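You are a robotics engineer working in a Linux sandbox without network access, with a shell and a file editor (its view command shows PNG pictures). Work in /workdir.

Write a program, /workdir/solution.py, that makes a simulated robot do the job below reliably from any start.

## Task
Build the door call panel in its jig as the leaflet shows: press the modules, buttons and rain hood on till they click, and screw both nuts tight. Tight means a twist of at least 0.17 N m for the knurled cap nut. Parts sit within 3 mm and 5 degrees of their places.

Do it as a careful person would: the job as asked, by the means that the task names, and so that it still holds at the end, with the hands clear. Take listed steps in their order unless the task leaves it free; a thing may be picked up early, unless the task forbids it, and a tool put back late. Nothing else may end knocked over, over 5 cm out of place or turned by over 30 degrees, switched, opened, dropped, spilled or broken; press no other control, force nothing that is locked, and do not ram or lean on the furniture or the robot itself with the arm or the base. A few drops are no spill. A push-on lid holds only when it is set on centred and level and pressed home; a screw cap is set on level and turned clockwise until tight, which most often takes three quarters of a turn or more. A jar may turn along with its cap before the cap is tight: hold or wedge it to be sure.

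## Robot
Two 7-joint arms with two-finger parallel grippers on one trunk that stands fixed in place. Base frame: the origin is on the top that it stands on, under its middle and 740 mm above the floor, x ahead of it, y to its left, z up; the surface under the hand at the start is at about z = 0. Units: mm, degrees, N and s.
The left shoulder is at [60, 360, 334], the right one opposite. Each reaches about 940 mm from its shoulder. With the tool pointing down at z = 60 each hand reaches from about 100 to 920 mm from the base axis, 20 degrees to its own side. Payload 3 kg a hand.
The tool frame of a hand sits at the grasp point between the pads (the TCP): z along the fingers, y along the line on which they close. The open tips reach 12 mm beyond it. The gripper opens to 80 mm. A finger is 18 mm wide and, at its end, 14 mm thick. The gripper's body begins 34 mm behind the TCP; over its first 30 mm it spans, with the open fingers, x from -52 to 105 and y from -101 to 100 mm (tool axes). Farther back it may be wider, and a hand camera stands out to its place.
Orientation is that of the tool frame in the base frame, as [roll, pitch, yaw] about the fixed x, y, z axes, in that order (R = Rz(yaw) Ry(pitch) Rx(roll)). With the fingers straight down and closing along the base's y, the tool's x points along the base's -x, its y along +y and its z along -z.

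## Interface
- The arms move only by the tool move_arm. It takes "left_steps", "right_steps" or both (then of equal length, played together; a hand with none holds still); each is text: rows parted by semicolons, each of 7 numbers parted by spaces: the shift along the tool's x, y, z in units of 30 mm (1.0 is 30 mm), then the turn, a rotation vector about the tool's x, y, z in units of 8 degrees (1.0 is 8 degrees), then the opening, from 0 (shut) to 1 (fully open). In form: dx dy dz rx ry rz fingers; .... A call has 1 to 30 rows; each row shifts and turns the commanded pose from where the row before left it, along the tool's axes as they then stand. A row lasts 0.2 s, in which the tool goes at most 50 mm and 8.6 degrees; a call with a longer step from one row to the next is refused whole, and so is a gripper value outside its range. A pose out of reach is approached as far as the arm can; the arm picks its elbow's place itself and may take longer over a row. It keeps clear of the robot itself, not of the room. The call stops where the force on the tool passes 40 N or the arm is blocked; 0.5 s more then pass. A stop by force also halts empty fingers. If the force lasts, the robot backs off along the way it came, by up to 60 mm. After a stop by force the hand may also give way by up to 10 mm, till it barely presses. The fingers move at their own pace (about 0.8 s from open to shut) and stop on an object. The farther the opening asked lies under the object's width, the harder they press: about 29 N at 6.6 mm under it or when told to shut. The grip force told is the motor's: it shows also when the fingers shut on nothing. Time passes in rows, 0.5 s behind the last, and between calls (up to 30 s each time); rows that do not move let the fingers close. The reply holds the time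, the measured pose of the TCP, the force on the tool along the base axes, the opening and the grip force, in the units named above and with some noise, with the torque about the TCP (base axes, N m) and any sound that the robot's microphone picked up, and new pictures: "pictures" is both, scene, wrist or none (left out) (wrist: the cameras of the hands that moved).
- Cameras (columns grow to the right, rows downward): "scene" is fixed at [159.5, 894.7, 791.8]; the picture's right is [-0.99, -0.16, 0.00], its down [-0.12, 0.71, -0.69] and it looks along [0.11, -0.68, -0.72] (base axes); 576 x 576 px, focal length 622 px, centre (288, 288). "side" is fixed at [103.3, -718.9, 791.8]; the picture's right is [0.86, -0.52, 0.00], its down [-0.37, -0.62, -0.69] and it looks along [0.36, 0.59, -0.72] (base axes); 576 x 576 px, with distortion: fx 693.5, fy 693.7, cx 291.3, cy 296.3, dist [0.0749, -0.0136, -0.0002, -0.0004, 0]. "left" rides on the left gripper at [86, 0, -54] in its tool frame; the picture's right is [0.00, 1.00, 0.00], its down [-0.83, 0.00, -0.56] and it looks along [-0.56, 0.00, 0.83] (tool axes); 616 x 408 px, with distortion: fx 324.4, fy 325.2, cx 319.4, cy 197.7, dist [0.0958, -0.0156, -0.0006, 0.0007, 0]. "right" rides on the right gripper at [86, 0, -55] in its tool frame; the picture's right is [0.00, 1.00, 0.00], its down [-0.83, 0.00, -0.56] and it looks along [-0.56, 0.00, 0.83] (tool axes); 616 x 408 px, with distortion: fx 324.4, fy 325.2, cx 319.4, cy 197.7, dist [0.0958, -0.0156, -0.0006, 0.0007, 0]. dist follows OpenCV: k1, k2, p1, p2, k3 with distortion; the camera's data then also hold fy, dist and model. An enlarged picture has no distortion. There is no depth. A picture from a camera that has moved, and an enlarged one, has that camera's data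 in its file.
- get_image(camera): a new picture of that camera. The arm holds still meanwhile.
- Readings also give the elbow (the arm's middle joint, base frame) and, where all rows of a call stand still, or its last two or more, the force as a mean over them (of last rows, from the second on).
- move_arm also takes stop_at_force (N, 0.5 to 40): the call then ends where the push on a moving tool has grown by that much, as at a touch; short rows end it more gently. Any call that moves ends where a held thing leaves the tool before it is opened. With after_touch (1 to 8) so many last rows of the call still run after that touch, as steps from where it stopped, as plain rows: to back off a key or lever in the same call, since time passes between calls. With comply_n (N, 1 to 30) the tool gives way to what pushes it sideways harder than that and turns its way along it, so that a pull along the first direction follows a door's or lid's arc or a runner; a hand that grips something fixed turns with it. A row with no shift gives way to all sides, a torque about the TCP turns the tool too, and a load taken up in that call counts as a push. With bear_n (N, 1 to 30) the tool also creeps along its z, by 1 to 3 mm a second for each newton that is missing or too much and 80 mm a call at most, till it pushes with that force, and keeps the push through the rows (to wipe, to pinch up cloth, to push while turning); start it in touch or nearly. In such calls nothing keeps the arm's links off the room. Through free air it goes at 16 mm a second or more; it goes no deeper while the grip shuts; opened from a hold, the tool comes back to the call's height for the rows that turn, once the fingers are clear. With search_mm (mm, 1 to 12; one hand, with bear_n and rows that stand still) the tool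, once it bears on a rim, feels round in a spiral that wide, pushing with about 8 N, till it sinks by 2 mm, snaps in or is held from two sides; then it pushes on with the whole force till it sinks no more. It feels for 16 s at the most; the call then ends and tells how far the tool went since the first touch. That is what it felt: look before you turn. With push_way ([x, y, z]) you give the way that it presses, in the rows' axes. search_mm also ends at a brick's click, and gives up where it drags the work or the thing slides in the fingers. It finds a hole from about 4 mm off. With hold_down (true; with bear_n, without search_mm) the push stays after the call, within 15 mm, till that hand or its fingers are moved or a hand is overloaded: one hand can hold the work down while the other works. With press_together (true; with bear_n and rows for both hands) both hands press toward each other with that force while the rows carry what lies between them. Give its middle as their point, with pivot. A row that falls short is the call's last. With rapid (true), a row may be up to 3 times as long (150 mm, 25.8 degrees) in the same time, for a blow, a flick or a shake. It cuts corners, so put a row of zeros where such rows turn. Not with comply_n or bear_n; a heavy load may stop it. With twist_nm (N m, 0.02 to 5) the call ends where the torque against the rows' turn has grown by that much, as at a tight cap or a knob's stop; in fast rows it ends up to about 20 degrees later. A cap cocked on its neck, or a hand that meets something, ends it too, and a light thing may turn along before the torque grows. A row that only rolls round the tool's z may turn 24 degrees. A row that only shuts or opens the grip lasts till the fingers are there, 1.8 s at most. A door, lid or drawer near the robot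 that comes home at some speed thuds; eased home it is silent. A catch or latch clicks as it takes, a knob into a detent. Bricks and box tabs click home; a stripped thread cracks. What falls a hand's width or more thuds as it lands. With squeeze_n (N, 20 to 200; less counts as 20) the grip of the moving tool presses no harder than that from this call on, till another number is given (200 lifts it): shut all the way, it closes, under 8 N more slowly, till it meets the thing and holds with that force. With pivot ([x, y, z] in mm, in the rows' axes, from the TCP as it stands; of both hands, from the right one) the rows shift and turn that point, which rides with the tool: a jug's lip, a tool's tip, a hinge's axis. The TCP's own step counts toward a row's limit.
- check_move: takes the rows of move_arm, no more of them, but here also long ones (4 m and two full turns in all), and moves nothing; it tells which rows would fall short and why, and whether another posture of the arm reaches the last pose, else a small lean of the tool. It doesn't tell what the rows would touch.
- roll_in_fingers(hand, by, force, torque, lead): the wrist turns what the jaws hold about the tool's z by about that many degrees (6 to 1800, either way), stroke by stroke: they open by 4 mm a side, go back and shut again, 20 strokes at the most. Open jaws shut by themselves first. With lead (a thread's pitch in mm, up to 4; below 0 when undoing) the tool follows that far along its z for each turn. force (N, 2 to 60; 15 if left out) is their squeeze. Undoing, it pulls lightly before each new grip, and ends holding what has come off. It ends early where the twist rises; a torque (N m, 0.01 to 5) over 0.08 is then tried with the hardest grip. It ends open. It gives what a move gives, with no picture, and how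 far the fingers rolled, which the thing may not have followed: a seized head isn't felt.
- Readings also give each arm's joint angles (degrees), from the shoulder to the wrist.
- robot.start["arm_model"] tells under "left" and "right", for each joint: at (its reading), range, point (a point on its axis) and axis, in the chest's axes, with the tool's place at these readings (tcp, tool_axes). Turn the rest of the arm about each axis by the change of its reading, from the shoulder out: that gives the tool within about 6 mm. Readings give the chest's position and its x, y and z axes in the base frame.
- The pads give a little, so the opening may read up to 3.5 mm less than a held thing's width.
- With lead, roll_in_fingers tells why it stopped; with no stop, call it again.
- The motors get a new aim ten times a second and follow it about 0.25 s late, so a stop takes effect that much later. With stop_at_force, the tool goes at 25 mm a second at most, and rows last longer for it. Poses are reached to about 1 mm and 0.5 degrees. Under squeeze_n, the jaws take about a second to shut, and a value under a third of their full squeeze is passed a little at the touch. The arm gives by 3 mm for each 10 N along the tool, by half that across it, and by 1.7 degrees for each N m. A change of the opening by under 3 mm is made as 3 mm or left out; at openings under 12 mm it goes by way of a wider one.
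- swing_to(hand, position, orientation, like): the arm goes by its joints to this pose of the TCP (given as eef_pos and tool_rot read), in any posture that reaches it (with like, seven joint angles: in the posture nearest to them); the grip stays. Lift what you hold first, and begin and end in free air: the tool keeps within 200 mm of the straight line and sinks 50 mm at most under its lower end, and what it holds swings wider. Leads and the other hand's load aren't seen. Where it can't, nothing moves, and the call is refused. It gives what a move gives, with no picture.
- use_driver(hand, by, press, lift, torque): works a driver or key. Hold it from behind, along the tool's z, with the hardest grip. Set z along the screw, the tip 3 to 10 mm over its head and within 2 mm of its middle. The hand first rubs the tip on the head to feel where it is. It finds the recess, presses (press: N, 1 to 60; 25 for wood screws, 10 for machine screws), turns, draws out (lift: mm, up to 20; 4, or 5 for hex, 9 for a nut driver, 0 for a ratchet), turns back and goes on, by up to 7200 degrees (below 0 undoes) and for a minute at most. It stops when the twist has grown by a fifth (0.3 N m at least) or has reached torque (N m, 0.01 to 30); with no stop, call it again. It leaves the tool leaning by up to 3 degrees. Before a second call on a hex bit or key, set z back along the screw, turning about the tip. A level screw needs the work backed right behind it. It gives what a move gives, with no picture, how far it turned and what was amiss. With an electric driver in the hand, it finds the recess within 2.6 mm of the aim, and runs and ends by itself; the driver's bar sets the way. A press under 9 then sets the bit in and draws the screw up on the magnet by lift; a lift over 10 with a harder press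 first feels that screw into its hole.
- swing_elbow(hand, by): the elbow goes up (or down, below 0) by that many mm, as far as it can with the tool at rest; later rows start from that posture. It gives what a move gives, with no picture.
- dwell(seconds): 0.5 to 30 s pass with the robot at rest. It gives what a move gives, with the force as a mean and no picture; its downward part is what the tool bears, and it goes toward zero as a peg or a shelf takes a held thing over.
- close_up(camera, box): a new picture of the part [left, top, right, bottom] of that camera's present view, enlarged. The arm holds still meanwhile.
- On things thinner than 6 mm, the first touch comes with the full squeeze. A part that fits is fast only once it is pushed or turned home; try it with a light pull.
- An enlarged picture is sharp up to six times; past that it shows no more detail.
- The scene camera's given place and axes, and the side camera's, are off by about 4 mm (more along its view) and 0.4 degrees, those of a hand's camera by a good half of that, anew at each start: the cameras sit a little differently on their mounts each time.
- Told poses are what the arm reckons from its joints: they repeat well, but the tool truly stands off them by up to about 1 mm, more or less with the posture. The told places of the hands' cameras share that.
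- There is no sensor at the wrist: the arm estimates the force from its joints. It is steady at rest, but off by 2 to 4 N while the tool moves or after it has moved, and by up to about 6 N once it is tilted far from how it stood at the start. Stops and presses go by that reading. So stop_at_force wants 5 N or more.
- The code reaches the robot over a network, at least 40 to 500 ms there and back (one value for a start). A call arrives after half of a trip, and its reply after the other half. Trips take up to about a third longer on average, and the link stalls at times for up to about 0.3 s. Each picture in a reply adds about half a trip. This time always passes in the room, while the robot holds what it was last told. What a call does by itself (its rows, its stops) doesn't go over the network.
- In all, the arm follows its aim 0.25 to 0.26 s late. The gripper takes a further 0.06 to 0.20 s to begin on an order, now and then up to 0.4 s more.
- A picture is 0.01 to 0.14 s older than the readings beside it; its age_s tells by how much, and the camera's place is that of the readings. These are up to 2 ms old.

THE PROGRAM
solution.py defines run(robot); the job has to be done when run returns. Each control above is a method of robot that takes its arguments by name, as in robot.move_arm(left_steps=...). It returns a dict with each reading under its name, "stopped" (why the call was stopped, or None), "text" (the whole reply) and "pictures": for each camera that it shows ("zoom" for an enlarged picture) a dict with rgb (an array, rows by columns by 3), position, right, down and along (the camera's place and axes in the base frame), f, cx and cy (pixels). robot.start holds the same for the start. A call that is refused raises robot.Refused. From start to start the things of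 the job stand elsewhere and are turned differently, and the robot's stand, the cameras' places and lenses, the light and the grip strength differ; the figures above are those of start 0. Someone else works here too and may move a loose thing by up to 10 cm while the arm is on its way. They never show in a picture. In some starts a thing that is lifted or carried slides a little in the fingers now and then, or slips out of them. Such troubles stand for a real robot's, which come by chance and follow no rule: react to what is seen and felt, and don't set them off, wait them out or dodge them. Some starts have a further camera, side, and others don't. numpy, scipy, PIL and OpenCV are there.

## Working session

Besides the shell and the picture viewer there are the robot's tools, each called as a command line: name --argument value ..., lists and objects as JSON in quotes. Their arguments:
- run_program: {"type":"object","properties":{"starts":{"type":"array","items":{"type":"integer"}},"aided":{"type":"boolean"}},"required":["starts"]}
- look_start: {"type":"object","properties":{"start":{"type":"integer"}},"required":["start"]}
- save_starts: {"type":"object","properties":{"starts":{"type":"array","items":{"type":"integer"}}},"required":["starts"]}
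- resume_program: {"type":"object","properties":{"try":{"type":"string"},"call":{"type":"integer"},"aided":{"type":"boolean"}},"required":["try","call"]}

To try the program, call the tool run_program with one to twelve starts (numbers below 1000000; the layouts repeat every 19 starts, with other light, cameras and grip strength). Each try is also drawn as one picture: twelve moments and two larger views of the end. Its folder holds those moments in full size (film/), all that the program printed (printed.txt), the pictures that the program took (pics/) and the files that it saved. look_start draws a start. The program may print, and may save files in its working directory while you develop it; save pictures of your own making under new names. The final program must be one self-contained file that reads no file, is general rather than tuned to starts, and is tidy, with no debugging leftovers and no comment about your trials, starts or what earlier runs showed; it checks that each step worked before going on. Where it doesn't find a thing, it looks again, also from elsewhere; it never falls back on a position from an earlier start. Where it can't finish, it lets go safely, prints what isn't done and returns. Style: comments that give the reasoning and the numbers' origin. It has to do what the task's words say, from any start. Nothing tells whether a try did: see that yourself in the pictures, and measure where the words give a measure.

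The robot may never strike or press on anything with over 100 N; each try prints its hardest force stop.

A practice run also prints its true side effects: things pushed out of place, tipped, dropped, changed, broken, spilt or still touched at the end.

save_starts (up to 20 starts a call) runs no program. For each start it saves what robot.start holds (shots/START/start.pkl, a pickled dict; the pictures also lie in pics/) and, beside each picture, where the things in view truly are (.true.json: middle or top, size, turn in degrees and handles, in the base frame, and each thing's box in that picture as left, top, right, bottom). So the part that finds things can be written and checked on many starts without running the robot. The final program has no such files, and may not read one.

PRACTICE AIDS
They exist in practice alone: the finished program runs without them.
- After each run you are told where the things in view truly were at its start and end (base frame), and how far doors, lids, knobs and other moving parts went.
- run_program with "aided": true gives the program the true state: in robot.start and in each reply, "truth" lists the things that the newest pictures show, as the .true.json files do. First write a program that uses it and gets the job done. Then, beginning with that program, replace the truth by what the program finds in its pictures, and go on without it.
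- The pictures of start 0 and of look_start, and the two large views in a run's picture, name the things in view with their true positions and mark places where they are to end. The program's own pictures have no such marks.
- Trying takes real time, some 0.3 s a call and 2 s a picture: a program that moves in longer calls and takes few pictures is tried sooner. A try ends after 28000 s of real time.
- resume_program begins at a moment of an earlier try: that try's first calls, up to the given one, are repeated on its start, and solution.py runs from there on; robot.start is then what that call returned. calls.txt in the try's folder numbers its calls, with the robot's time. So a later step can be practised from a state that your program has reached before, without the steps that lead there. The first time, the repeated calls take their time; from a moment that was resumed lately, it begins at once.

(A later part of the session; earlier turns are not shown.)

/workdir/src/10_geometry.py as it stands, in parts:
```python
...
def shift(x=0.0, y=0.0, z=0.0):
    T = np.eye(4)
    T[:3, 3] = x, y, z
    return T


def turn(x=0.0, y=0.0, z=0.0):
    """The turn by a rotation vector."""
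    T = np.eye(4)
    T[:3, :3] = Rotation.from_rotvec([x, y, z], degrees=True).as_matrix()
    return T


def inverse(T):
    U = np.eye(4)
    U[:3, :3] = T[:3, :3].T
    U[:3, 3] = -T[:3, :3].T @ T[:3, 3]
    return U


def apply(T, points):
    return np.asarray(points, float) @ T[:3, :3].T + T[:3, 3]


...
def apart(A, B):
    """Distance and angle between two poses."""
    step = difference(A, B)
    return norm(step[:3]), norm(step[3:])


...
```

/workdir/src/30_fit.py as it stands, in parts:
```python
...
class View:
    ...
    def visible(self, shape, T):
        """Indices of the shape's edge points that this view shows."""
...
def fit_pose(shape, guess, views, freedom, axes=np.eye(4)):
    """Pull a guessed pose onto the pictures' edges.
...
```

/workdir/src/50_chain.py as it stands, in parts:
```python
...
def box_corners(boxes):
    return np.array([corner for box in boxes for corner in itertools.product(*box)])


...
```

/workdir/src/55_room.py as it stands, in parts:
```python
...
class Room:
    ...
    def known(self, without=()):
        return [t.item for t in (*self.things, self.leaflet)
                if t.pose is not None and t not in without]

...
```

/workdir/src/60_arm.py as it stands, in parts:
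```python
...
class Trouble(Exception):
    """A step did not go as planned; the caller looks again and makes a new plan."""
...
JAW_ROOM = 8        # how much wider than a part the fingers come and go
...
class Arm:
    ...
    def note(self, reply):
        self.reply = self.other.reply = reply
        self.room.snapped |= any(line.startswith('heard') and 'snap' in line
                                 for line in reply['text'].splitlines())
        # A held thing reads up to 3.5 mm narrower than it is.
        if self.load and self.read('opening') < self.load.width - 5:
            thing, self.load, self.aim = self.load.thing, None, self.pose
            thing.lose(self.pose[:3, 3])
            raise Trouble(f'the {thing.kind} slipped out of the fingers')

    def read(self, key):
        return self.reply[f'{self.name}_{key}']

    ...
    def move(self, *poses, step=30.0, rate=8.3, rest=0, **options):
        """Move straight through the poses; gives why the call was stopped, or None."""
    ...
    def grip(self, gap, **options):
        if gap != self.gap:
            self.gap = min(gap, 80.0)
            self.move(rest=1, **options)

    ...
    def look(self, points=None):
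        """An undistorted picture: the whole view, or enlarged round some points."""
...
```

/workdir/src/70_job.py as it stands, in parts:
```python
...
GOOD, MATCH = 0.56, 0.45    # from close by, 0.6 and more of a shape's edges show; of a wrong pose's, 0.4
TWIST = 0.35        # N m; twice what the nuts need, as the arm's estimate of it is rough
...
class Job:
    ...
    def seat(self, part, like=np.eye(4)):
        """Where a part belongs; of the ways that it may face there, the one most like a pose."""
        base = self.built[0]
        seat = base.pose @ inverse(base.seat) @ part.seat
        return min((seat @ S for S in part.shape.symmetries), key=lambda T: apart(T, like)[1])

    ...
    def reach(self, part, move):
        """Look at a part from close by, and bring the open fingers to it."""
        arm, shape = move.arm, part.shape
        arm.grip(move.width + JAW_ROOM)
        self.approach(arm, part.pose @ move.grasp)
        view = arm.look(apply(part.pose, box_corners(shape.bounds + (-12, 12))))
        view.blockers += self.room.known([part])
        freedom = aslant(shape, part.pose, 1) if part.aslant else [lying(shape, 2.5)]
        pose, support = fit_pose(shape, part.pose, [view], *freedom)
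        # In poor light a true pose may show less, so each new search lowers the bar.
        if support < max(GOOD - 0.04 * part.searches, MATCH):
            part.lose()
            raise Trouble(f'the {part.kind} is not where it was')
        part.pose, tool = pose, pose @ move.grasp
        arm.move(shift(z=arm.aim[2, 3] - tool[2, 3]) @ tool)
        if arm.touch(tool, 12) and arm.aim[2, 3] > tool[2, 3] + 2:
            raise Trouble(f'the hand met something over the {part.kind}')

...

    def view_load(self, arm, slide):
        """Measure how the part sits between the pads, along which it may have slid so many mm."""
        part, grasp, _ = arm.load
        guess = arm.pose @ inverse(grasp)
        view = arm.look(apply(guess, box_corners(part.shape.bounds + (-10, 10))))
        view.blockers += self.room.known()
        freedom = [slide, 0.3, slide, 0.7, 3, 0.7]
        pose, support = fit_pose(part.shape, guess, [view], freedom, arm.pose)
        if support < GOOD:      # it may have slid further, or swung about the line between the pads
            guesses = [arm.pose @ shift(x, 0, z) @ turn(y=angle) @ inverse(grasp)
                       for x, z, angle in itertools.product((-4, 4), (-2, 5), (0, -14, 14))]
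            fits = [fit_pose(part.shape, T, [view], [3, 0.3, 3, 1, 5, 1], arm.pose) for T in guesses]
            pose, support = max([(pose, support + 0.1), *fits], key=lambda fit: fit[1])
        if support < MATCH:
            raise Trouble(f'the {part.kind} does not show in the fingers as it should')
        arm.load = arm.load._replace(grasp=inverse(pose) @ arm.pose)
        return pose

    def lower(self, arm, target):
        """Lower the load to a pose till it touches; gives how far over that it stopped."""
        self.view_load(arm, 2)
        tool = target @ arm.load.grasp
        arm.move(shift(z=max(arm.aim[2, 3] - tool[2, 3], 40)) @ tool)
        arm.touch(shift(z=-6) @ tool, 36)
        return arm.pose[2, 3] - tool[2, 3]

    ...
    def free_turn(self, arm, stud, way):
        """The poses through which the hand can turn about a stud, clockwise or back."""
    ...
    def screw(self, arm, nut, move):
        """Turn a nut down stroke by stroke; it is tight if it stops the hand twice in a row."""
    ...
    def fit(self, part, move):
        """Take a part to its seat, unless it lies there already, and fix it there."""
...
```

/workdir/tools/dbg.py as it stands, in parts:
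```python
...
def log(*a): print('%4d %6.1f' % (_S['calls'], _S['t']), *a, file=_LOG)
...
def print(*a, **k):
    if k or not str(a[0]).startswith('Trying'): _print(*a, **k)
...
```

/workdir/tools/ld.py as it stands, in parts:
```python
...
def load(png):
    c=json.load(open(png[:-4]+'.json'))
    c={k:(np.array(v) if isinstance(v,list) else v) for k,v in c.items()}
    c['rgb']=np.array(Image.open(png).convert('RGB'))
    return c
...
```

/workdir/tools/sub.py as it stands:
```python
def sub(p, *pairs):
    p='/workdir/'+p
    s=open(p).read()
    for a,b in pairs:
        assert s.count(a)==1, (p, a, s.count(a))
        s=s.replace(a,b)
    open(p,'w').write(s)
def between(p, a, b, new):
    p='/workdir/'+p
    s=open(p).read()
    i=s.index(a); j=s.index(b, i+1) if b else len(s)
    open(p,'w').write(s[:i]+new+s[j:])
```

```bash
cd /workdir/tools && cat > /tmp/e.py <<'E'
from sub import *
sub('src/70_job.py',
('''        if support < max(GOOD - 0.04 * part.searches, MATCH):''','''        if support < max(GOOD - 0.04 * (1 + part.searches), MATCH):'''),
)
between('src/70_job.py','    def view_load(self, arm, slide):','    def lower(self, arm, target):','''    def view_load(self, arm, slide):
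        """Measure how the part sits between the pads, along which it may have slid so many mm."""
        shape, grasp = arm.load.thing.shape, arm.load.grasp
        guess = arm.pose @ inverse(grasp)
        view = arm.look(apply(guess, box_corners(shape.bounds + (-10, 10))))
        exposed = len(view.visible(shape, guess))
        view.blockers += self.room.known()
        pose, support = fit_pose(shape, guess, [view], [slide, 0.3, slide, 0.7, 3, 0.7], arm.pose)
        # It may have slid further, or swung about the line between the pads. Behind a neighbour,
        # too few of its edges show to tell that.
        if support < GOOD and len(view.visible(shape, guess)) > 0.7 * exposed:
            guesses = [arm.pose @ shift(x, 0, z) @ turn(y=angle) @ inverse(grasp)
                       for x, z, angle in itertools.product((-4, 4), (-2, 5), (0, -14, 14))]
            fits = [fit_pose(shape, T, [view], [3, 0.3, 3, 1, 5, 1], arm.pose) for T in guesses]
            pose, support = max([(pose, support + 0.1), *fits], key=lambda fit: fit[1])
            if support < MATCH:
                raise Trouble(f'the {arm.load.thing.kind} does not show in the fingers')
        arm.load = arm.load._replace(grasp=inverse(pose) @ arm.pose)
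        return pose

''')
sub('src/60_arm.py',
('''        self.room.snapped |= any(line.startswith('heard') and 'snap' in line
                                 for line in reply['text'].splitlines())
''','''        # A push fit snaps as it goes home, and pops if it is pulled off again.
        heard = ' '.join(line for line in reply['text'].splitlines() if line.startswith('heard'))
        for sound in re.findall('snap|pop', heard):
            self.room.snapped = sound == 'snap'
'''))
E
python3 - < /tmp/e.py; cat sub.py; cd ..; grep -n "def lower" src/70_job.py; cat src/10_geometry.py; sed -n 1,59p src/20_shapes.py; cat src/25_colour.py src/50_chain.py
```

```text
def sub(p, *pairs):
    p='/workdir/'+p
    s=open(p).read()
    for a,b in pairs:
        assert s.count(a)==1, (p, a, s.count(a))
        s=s.replace(a,b)
    open(p,'w').write(s)
def between(p, a, b, new):
    p='/workdir/'+p
    s=open(p).read()
    i=s.index(a); j=s.index(b, i+1) if b else len(s)
    open(p,'w').write(s[:i]+new+s[j:])
138:    def lower(self, arm, target):
import collections
import contextlib
import functools
import itertools
import math

import cv2
import numpy as np
from scipy import ndimage
from scipy.spatial import ConvexHull, cKDTree
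from scipy.spatial.distance import cdist
from scipy.spatial.transform import Rotation


# ---------------------------------------------------------------------------------------------
# Poses: 4 x 4 matrices, in mm and degrees
# ---------------------------------------------------------------------------------------------

def shift(x=0.0, y=0.0, z=0.0):
    T = np.eye(4)
    T[:3, 3] = x, y, z
    return T


def turn(x=0.0, y=0.0, z=0.0):
    """The turn by a rotation vector."""
    T = np.eye(4)
    T[:3, :3] = Rotation.from_rotvec([x, y, z], degrees=True).as_matrix()
    return T


def inverse(T):
    U = np.eye(4)
    U[:3, :3] = T[:3, :3].T
    U[:3, 3] = -T[:3, :3].T @ T[:3, 3]
    return U


def apply(T, points):
    return np.asarray(points, float) @ T[:3, :3].T + T[:3, 3]


def rotvec(T):
    return Rotation.from_matrix(T[:3, :3]).as_rotvec(degrees=True)


def nudge(T, step, centre=None):
    """T shifted by step[:3] and turned by step[3:] about a centre, both along the base axes."""
    centre = T[:3, 3] if centre is None else centre
    return shift(*(centre + step[:3])) @ turn(*step[3:]) @ shift(*-centre) @ T


def difference(A, B):
    """The nudge that takes pose A to pose B."""
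    return np.r_[B[:3, 3] - A[:3, 3], rotvec(B @ inverse(A))]


def apart(A, B):
    """Distance and angle between two poses."""
    step = difference(A, B)
    return norm(step[:3]), norm(step[3:])


def norm(v):
    return float(np.linalg.norm(v))


def heading(v):
    return math.degrees(math.atan2(v[1], v[0]))


def on_table(x, y, yaw):
    return shift(x, y, 0) @ turn(z=yaw)


# ---------------------------------------------------------------------------------------------
# Shapes of the things, measured in calibrated close-ups from several sides. x runs along the
# panel from its orange end, z = 0 is each thing's underside.
# ---------------------------------------------------------------------------------------------

# How each paint looks from above, once a picture is balanced so that the mat looks as given.
PAINTS = {
    'mat': (68, 102, 133), 'cream': (186, 179, 157), 'paper': (178, 173, 162),
    'white': (193, 190, 184), 'grey': (113, 113, 113), 'steel': (94, 100, 110),
    'black': (36, 36, 36), 'orange': (185, 95, 45), 'pcb': (25, 70, 38), 'brass': (150, 112, 22),
    'red': (160, 32, 32), 'yellow': (194, 155, 30), 'green': (35, 105, 52), 'blue': (30, 68, 142),
}


def rectangle(x0, x1, y0, y1, z):
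    return [(x0, y0, z), (x1, y0, z), (x1, y1, z), (x0, y1, z)]


def circle(x, y, r, z, n=20):
    return [(x + r * math.cos(a), y + r * math.sin(a), z) for a in np.arange(n) * 2 * math.pi / n]


class Shape:
    """Coloured convex solids, and the lines that show on them as edges in a picture."""

    def __init__(self):
        self.solids, self.lines, self.pinches = [], [], []
        self.symmetries = [np.eye(4)]

    def solid(self, colour, corners):
        self.solids.append((colour, np.array(corners, float)))

    def line(self, *points):
        self.lines += [np.array(pair, float) for pair in zip(points, points[1:])]

    def loop(self, points):
        self.line(*points, points[0])

    def box(self, colour, x0, x1, y0, y1, z0, z1, chamfer=0.0, edges='top sides'):
        """A box with its top edges chamfered; `edges` names those that show well."""
        (x0, x1), (y0, y1), c = sorted((x0, x1)), sorted((y0, y1)), chamfer
        foot, rim = rectangle(x0, x1, y0, y1, z0), rectangle(x0, x1, y0, y1, z1 - c)
        top = rectangle(x0 + c, x1 - c, y0 + c, y1 - c, z1)
        self.solid(colour, foot + rim + top)
        if 'top' in edges:
            self.loop(rim)
            if c:
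                self.loop(top)
        if 'foot' in edges:
            self.loop(foot)
        if 'sides' in edges:
            for pair in zip(foot, rim):
                self.line(*pair)

    def peg(self, colour, x, y, r, z0, z1):
        self.solid(colour, circle(x, y, r, z0, 12) + circle(x, y, r, z1, 12))



# ---------------------------------------------------------------------------------------------
# Colours
# ---------------------------------------------------------------------------------------------

LEVEL = 4      # grey levels per cell of the colour table


def colour_table():
    """Per colour cell and paint: 1 if no paint explains the colour better, down to 0.

    Each paint is drawn many times as a picture may show it: shaded, under glare, and tinted.
    """
    rng, n, cells = np.random.default_rng(0), 60000, 256 // LEVEL
    densities = []
    for name, colour in PAINTS.items():
        side = rng.random(n) < 0.4
        shade = np.where(side, rng.uniform(0.3, 1.1, n), rng.normal(1, 0.12, n))
        glare, tint = rng.exponential(35, n), rng.normal(1, 0.025, (n, 3))
        if name == 'mat':       # dull and level
            glare /= 3
        else:                   # side faces catch the mat's blue
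            tint += np.outer(side * rng.random(n) * (1.1 - shade), [-0.3, 0, 0.3])
        if name == 'brass':     # a metal mirrors the lamp in its own colour
            shade, glare = np.exp(rng.uniform(-1.6, 2, n)), glare / 2
        white = rng.uniform(210, 255, (n, 1))     # where the camera clips, after balancing
        rgb = np.minimum(np.hypot(np.outer(shade, colour), glare[:, None]), white) * tint
        counts = np.histogramdd(rgb.clip(0, 255), cells, [(0, 256)] * 3)[0]
        densities.append(ndimage.gaussian_filter(counts / n, 3 / LEVEL))
    densities = np.stack(densities, -1).astype(np.float32)
    return np.sqrt(densities / (densities.max(-1, keepdims=True) + 2e-5))


COLOUR_TABLE = colour_table()


def mat_colour(rgb):
    """The usual colour of the mat in a picture; the wall is of a much deeper blue."""
    pixels = cv2.blur(rgb, (5, 5)).reshape(-1, 3)
    redness = pixels[:, 0] / (pixels[:, 2] + 1.0)
    return np.median(pixels[(redness > 0.25) & (redness < 0.74)], axis=0)


def paint_maps(rgb, mat):
    """Rows x columns x paints: how well each pixel fits each paint."""
    balanced = rgb * (PAINTS['mat'] / mat)
    return COLOUR_TABLE[tuple((balanced.clip(0, 255) // LEVEL).astype(int).transpose(2, 0, 1))]


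# ---------------------------------------------------------------------------------------------
# The robot's kinematics and bulk. Obstacles are rows of (x, y, z, radius).
# ---------------------------------------------------------------------------------------------

DOWN = turn(y=180)      # fingers down, closing along y
TIP = 12.0              # how far the fingertips reach beyond the TCP


def spheres(points, radius):
    points = np.asarray(points, float)
    return np.concatenate([points, np.broadcast_to(radius, points.shape[:-1])[..., None]], -1)


def hand_boxes(gap, stroke=0.0):
    """The hand as boxes in the tool frame, n x 3 x (low, high). The first six are the fingers,
    on their way from a gap to one that is wider by the stroke; the last is the wrist."""
    g, h = gap / 2, (gap + stroke) / 2
    finger = [(9, h + 14, -6, TIP), (10.5, h + 20, -12, -6), (11, h + 27, -34, -12)]
    boxes = [[(-x, x), sorted((g * side, y * side)), (z0, z1)]
             for x, y, z0, z1 in finger for side in (-1, 1)]
    return np.array(boxes + [
        [(-20, 20), (-102, 102), (-100, -34)], [(-32, 32), (-82, 82), (-100, -60)],     # body
        [(0, 108), (-22, 22), (-90, -60)], [(77, 98), (-22, 22), (-60, -47)],           # camera
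        [(-53, 0), (-16, 16), (-80, -42)], [(-50, 50), (-50, 50), (-170, -100)]])       # plug, wrist


def box_corners(boxes):
    return np.array([corner for box in boxes for corner in itertools.product(*box)])


def box_distance(boxes, points):
    """Distance of each point from the nearest box; 0 inside one."""
    outside = np.abs(points[..., None, :] - boxes.mean(2)) - np.ptp(boxes, axis=2) / 2
    return np.sqrt(np.square(np.maximum(outside, 0)).sum(-1).min(-1))


def sphere_gap(own, others):
    """The least gap between each set of own spheres (n x m x 4) and the others (k x 4)."""
    if not len(others):
        return np.full(len(own), np.inf)
    gaps = cdist(own[..., :3].reshape(-1, 3), others[:, :3]) - others[:, 3]
    return (gaps.min(1).reshape(own.shape[:2]) - own[..., 3]).min(1)


class Chain:
    """One arm, built from robot.start['arm_model']. All methods take many postures at once."""

    def __init__(self, model, chest):
        self.at = np.array(model['at'])
        self.low, self.high = np.array(model['range']).T
        self.points = np.array(model['point']) + chest
        self.axes = np.array(model['axis']) / np.linalg.norm(model['axis'], axis=1)[:, None]
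        self.tool = shift(*(np.array(model['tcp']) + chest))
        self.tool[:3, :3] = Rotation.from_matrix(np.array(model['tool_axes']).T).as_matrix()
        self.shoulder = self.points[0]
        self.cross = np.cross(np.eye(3), self.axes[:, None])

    def forward(self, q):
        """Tool poses, and the joints' points and axes."""
        angle = np.radians(np.atleast_2d(q) - self.at)[..., None, None]
        T = np.tile(np.eye(4), (len(angle), 1, 1))
        R, p = T[:, :3, :3], T[:, :3, 3]
        points, axes = [], []
        for i, K in enumerate(self.cross):
            points.append(R @ self.points[i] + p)
            axes.append(R @ self.axes[i])
            R = R @ (np.eye(3) + np.sin(angle[:, i]) * K + (1 - np.cos(angle[:, i])) * K @ K)
            p = points[-1] - R @ self.points[i]
        T[:, :3, :3], T[:, :3, 3] = R, p
        return T @ self.tool, np.stack(points, 1), np.stack(axes, 1)

    def solve(self, targets, seeds, free=False):
        """Damped Newton steps from the seeds; gives the postures and which reach their target.

        The third joint keeps its value, which settles the elbow; with `free` all seven move as
        little as they can, as they do under move_arm. The last joint may wind without end here.
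        """
        low, high = np.r_[self.low[:6] + 3, -np.inf], np.r_[self.high[:6] - 3, np.inf]
        q = np.array(seeds, float, ndmin=2)
        for _ in range(25):
            T, points, axes = self.forward(q)
            # A turn is weighed as the way it makes 250 mm out, about the hand's length.
            error = np.hstack([targets[..., :3, 3] - T[:, :3, 3], 250 * Rotation.from_matrix(
                targets[..., :3, :3] @ T[:, :3, :3].transpose(0, 2, 1)).as_rotvec()])
            miss = np.linalg.norm(error, axis=1)
            if miss.max() < 0.3:
                break
            J = np.concatenate([np.cross(axes, T[:, None, :3, 3] - points), 250 * axes], 2)
            J[:, 2] *= free
            step = J @ np.linalg.solve(J.transpose(0, 2, 1) @ J + 30 * np.eye(6), error[..., None])
            step = np.degrees(step[..., 0])
            step /= np.maximum(np.abs(step).max(1, keepdims=True) / 30, 1)
            q = np.clip(q + step, low, high)
        return q, miss < 1.0

    def natural(self, targets, elbow=0.0):
        """Postures with the elbow up and the wrist unflipped, and which of them exist."""
        wrist = targets[:, :3, 3] - 210 * targets[:, :3, 2] - self.shoulder
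        q = np.tile([0.0, 10, elbow, 125, 0, 45, 0], (len(targets), 1))
        q[:, 0] = np.degrees(np.arctan2(wrist[:, 1], wrist[:, 0])) * self.axes[0, 2] - elbow
        T, _, axes = self.forward(q)
        rest = Rotation.from_matrix(targets[:, :3, :3] @ T[:, :3, :3].transpose(0, 2, 1)).as_quat()
        q[:, 6] = 2 * np.degrees(np.arctan2((rest[:, :3] * axes[:, 6]).sum(1), rest[:, 3]))
        q, reached = self.solve(targets, q)
        middle = (self.low[6] + self.high[6]) / 2
        q[:, 6] = (q[:, 6] - middle + 180) % 360 - 180 + middle
        return q, reached & (self.slack(q) > 2) & (np.abs(q[:, 4]) < 125)

    def slack(self, q):
        """Degrees to the nearest joint's end."""
        return np.minimum(q - self.low, self.high - q).min(-1)

    def links(self, q):
        """Spheres round the shoulder and upper arm (first 5), elbow, forearm and wrist."""
        T, points, axes = self.forward(q)
        shoulder, upper, elbow, wrist = (points[:, i] for i in (1, 2, 3, 5))
        tcp, back = T[:, :3, 3], -T[:, :3, 2]
        # The forearm passes the wrist on one side, along the sixth axis.
        centres, radii = zip(
            (shoulder - 78 * axes[:, 1], 54), (shoulder + 78 * axes[:, 1], 54),
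            *[(shoulder + t * (upper - shoulder), 62) for t in (0.25, 0.5, 0.75)],
            (elbow - 50 * axes[:, 3], 62), (elbow + 50 * axes[:, 3], 62),
            *[(elbow + t * (wrist - elbow) + side * axes[:, 5], radius)
              for t, side, radius in ((0.4, 0, 62), (0.7, 60, 42), (1, 82, 48), (1, 0, 55))],
            *[(tcp + way * back, radius) for way, radius in ((237, 49), (190, 52), (130, 44))])
        return spheres(np.stack(centres, 1), np.array(radii))
```

```bash
cd /workdir && sed -i 's/^import math$/import math\nimport re/' src/10_geometry.py && python3 - <<'E'
import glob,re
for d in sorted(glob.glob('runs/046*')+glob.glob('runs/048*')):
    out=[];cur=None
    L=open(d+'/log.txt').read().split('\n')
    for i,l in enumerate(L):
        if 'PLAN' in l:
            if cur and cur[1:]: out.append(' '.join(cur))
            cur=['|'];tot=0
        m=re.search(r'stroke (\d+) z (\S+) aim \S+ nut (\S+)',l)
        if m:
            a=int(m[1]); 
            if tot==0: h=float(m[3])
            s=re.search(r'screw .*M \[\S+ \S+ (\S+)\].*row (\d+).*?: (.{12})',L[i+1])
            if s:
                a=min(a,8*int(s[2])); cur.append('%.1ft(%d/%s M%s)%s'%((tot+a)/360,a,m[1],s[1],'' if 'torque' in s[3] else s[3]))
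            elif len(cur)>1: cur.append('free%d'%a)
            tot+=a
    print(d[-4:],*out)
E
```

```text
4009 | 6.1t(24/168 M-0.05) 6.1t(24/168 M-0.05) | 6.0t(152/168 M-0.32) 6.2t(48/168 M-0.18)
4011 | 6.0t(168/168 M0.1) 6.1t(24/168 M0.06) | 6.1t(168/168 M-0.33) 6.1t(24/168 M-0.08)
4012 | 5.8t(88/168 M-0.09) 6.1t(96/168 M-0.1) 6.2t(32/168 M-0.1) | 6.1t(168/168 M-0.34) 6.2t(48/168 M-0.26)
4013 | 2.4t(48/112 M0.1) free112 free104 free104 free104 free104 free104 free104 free104 free104 free104 free104 free112 6.1t(48/112 M-0.05) 6.1t(16/112 M0.17) | 1.6t(80/168 M0.09) free168 free168 free168 free168 free168 free168 free168 free168 free168 free168 6.4t(72/168 M0.11) 6.5t(32/168 M0.11)
4014 | 6.0t(24/120 M-0.21) 6.1t(24/128 M-0.29) | 0.5t(40/168 M0.0) free168 free168 free168 free168 free168 free168 free168 free168 free168 free168 free168 free168 6.3t(48/168 M-0.3) 6.3t(16/168 M-0.07)
4016 | 6.1t(56/144 M0.0) 6.1t(24/136 M0.25) | 6.2t(48/168 M-0.07) 6.4t(88/168 M0.14) 6.5t(32/168 M0.17)
4017 | 6.1t(88/88 M-0.01) 6.2t(32/88 M0.07) | 6.1t(24/168 M-0.09) 6.3t(88/168 M0.17) 6.4t(32/168 M0.15)
4018 | 0.6t(40/168 M-0.12) free168 free168 free168 free168 free168 free168 free168 free168 free168 free168 free168 6.2t(168/168 M-0.04) 6.3t(32/168 M0.0) | 0.8t(144/168 M0.01) free168 free168 free168 free168 free168 free168 free168 free168 free168 free168 free168 6.1t(40/168 M-0.2) 6.2t(40/168 M-0.17)
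4019 | 6.0t(144/144 M0.31) 6.1t(24/144 M-0.15) | 5.7t(48/168 M0.12) 6.2t(152/168 M-0.12) 6.3t(40/168 M0.13)
4022 | 6.0t(48/88 M-0.3) 6.2t(64/88 M-0.48) | 6.1t(168/168 M-0.22) 6.1t(16/168 M-0.22)
4024 | 0.5t(96/96 M-0.05) free96 free96 free96 free96 free96 free96 free96 free96 free96 free96 free96 free96 free96 free96 free96 free96 free96 free96 free96 free96 free96 6.2t(40/96 M-0.12) 6.3t(40/96 M-0.33) | 6.1t(40/168 M-0.12) 6.2t(32/168 M-0.36)
4026 | 6.3t(96/104 M-0.38) 6.4t(24/104 M-0.4) | 6.2t(32/168 M-0.23) 6.2t(32/168 M-0.18)
4029 | 6.1t(24/168 M0.08) free168 6.7t(24/168 M0.1) 6.7t(24/168 M-0.02) | 0.1t(48/168 M0.11) free168 free168 free168 free168 free168 free168 free168 free168 free168 free168 free168 free168 free168 6.2t(16/168 M0.18) 6.3t(24/168 M0.29)
4034 | 6.4t(136/168 M0.06) 6.5t(24/168 M-0.12) | 6.1t(24/168 M0.09) 6.2t(40/168 M-0.15)
4037 | 1.6t(56/168 M0.19) free168 free168 free168 free168 free168 free168 4.6t(72/168 M0.02) free168 free168 free168 6.2t(72/168 M0.29) 6.2t(32/168 M-0.03) | 6.1t(168/168 M-0.06) 6.2t(40/168 M-0.03)
4039 | 4.2t(48/112 M0.0) free120 free120 free120 free120 free120 free120 6.2t(24/120 M-0.04) 6.3t(24/120 M-0.28) | 2.4t(56/168 M0.0) free168 free168 free168 free168 free168 free168 free168 free168 6.2t(24/168 M0.17) 6.3t(32/168 M-0.01)
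4040 | 6.1t(64/144 M0.18) free136 free136 free136 7.3t(24/136 M0.28) 7.4t(24/144 M0.29) | 0.6t(32/168 M0.04) 1.0t(152/168 M-0.02) free168 free168 free168 free168 3.2t(120/168 M0.01) 3.4t(96/168 M0.07) free168 free168 free168 free168 free168 6.2t(144/168 M-0.07) 6.5t(104/168 M-0.23) free168 7.2t(88/168 M-0.08) 7.2t(16/168 M0.1)
4041 | 0.7t(64/88 M0.26) free88 free88 free88 free88 free88 free88 free88 free88 free88 free88 free88 free88 free88 free88 free88 free88 free88 free88 free88 free88 free88 free88 6.1t(32/88 M0.01) 6.2t(40/88 M0.08) | 4.2t(160/168 M0.14) free168 free168 free168 6.0t(168/168 M0.0) 6.2t(40/168 M-0.25)
4042 | 6.2t(80/120 M0.03) 6.3t(32/120 M-0.12) | 1.4t(168/168 M0.05) free168 free168 free168 free168 free168 free168 free168 free168 free168 free168 6.2t(56/168 M-0.09) 6.3t(40/168 M-0.02)
4043 | 1.2t(88/88 M-0.07) free88 free88 free88 free88 free88 free88 free88 free88 free88 free88 free88 free88 free88 free88 free88 free88 free88 free88 free88 6.1t(72/88 M-0.22) 6.2t(40/96 M-0.4) | 6.1t(48/168 M-0.42) 6.2t(40/168 M-0.27)
4044 | 6.1t(72/112 M-0.1) 6.2t(24/120 M-0.21) | 6.1t(32/168 M-0.25) 6.2t(16/168 M-0.33)
4046 | 6.0t(152/168 M0.14) 6.1t(32/168 M0.05) | 6.6t(16/168 M0.05) 6.7t(32/168 M0.22)
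4060 | 6.0t(64/88 M0.31) free88 free88 free88 6.9t(32/88 M0.17) 7.1t(72/88 M0.22) 7.2t(32/88 M0.15) | 6.1t(168/168 M-0.02) 6.3t(80/168 M0.37) 6.4t(32/168 M0.26)
4062 | 6.1t(88/88 M-0.14) 6.2t(24/88 M0.03) | 6.3t(112/168 M-0.02) 6.4t(40/168 M0.01)
```

```bash
cd /workdir/tools && cat > /tmp/e.py <<'E'
from sub import *
between('src/70_job.py','    def screw(self, arm, nut, move):','            arm.grip(move.width + JAW_ROOM)\n            # The next','''    def screw(self, arm, nut, move):
        """Turn a nut down stroke by stroke; tells whether it is tight.

        The torque's estimate may stop a stroke for nothing, so it has to stop three in a row.
        """
        seat_z, stops = self.seat(nut)[2, 3], 0
        left = nut.pose[2, 3] - seat_z      # in mm, and so in turns
        # Each mm too deep gives a push of 3 N; the first stroke needs one to make the thread catch.
        for depth in [2.2] + [1] * 60:
            start, poses = arm.aim, self.free_turn(arm, nut.pose, 1)
            poses = [shift(z=-depth - 8 * i / 360) @ T for i, T in enumerate(poses)]
            # A turn past the thread's end means that a weak grip slips short of the twist.
            stopped = arm.move(*poses, twist_nm=TWIST if left > -1 else 0.7 * TWIST)
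            angle = apart(start, arm.pose)[1]
            left -= angle / 360
            nut.pose = shift(z=seat_z + max(left, 0) - nut.pose[2, 3]) @ nut.pose
            stops = stops + 1 if stopped else 0
            if stops >= 3 and angle < 60:
                return 'torque' in stopped and left < 1.5
            if left < -4:
                break
''')
E
python3 - < /tmp/e.py; cd ..; awk 'length>100 {print FILENAME":"FNR": "$0}' src/*.py
```

```text
src/20_shapes.py:83:             areas = np.linalg.norm(np.cross(*(faces[:, 1:] - faces[:, :1]).swapaxes(0, 1)), axis=1) / 2
src/30_fit.py:39:         return (cv2.resize(hit.astype(np.uint8), self.rgb.shape[1::-1]) > 0) | self.covered(self.blockers, 2)
src/30_fit.py:43:         """The paint maps with a border; there and where the robot hides things, any paint may be."""
src/35_search.py:30:     lens = np.array([[view.f, 0, view.centre[0] + 1.5], [0, view.f, view.centre[1] + 1.5], [0, 0, 1]])
src/35_search.py:41:         fits = view.open_paints.ravel()[(v * cols + u) * len(PAINTS) + template[:, 6].astype(np.int32)]
src/50_chain.py:26:         [(-53, 0), (-16, 16), (-80, -42)], [(-50, 50), (-50, 50), (-170, -100)]])       # plug, wrist
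src/55_room.py:93:             merit = cv2.filter2D(bare.astype(np.float32), -1, outer / outer.sum() - 4 * inner / inner.sum(),
src/55_room.py:100:             self.leaflet.pose, _ = fit_pose(self.leaflet.shape, best[1], views, [4, 4, 0.5, 0.1, 0.1, 1])
src/60_arm.py:16: HOVER = 60          # from so high over a grasp, the hand's camera sees the part and what is round it
src/60_arm.py:135:         folded = np.linalg.norm((forearm - shoulder)[..., :3], axis=3) - (forearm + shoulder)[..., 3]
src/60_arm.py:305:             uv = self.lens['f'] * xy * (1 + k1 * r2 + k2 * r2 ** 2) + [self.lens['cx'], self.lens['cy']]
src/65_grasp.py:37:                     rows += [(frame @ T @ F, 2 * half[1], total, 2 * way + i) for i, F in enumerate(flips)]
src/65_grasp.py:42:     """The best (cost, pose) with the tips 8 mm over the hood's side walls, for a push straight down.
src/65_grasp.py:62:         margin = np.abs(np.abs((points[..., 1] * touching).sum(2) / touching.sum(2)) - gap / 2 - 7).max(1)
src/65_grasp.py:63:         costs = np.ptp(first, axis=1) + np.abs(middle) / 2.5 + (margin / 6) ** 2 + 9 * (first.min(1) < 0)
src/65_grasp.py:76:             rows.append((T @ turn(z=flip), gap - JAW_ROOM, cost + abs(yaw) / 15 + abs(lean) / 15, len(rows)))
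src/65_grasp.py:103:         """What the wanted grasps cost on a thing at a pose, where the hand has under 5 mm of room."""
src/65_grasp.py:173:         ends = [(pose, None)] if thing.seated else [(seat @ S, None) for S in thing.shape.symmetries]
src/65_grasp.py:174:         return next(iter(self.moves(thing, pose, ends, 30, seat if thing.kind == 'nut' else None)), NO_MOVE)
src/65_grasp.py:179:         cells = cells[((cells[:, :2] > self.room.mat[0] + 120) & (cells[:, :2] < self.room.mat[1] - 120)).all(1)]
src/68_finder.py:51:                 cells = ndimage.binary_dilation(on_ground(view, self.room.unexplained(view, thing)), iterations=2)
src/68_finder.py:82:             spots = middle[:2] + np.mgrid[-half[0]:half[0] + 1:5, -half[1]:half[1] + 1:5].reshape(2, -1).T
src/68_finder.py:99:                 if paint_scores(view, paint_template(thing.shape, thing.pose), thing.pose[None]) < 0.22:
src/68_finder.py:132:         cells = cells[((cells[:, :2] > self.room.mat[0]) & (cells[:, :2] < self.room.mat[1])).all(1)]
src/68_finder.py:140:         guesses = [guess for rest in shape.rests for guess in tumble_search(views, shape, rest, 50, cells, 15)]
src/68_finder.py:158:                 paint = np.mean([paint_scores(view, paint_template(shape), pose[None]) for view in views])
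src/68_finder.py:159:                 rows.append((pose, paint, support, sum(len(view.visible(shape, pose)) for view in views)))
src/68_finder.py:172:             near = [functools.partial(self.scan, x + dx, y + dy, 450) for dx, dy in ((0, 0), (60, 90))]
src/68_finder.py:176:             looks = [*near, *looks, functools.partial(self.rummage, thing, self.room.things[0].middle)]
src/70_job.py:12: SQUEEZE = 40        # N; enough to press a part home, and a nut slips in it before its thread suffers
src/70_job.py:13: GOOD, MATCH = 0.56, 0.45    # from close by, 0.6 and more of a shape's edges show; of a wrong pose's, 0.4
src/70_job.py:334:         """Whether a loose part lies so close to the jig that the panel will be in the hand's way."""
```

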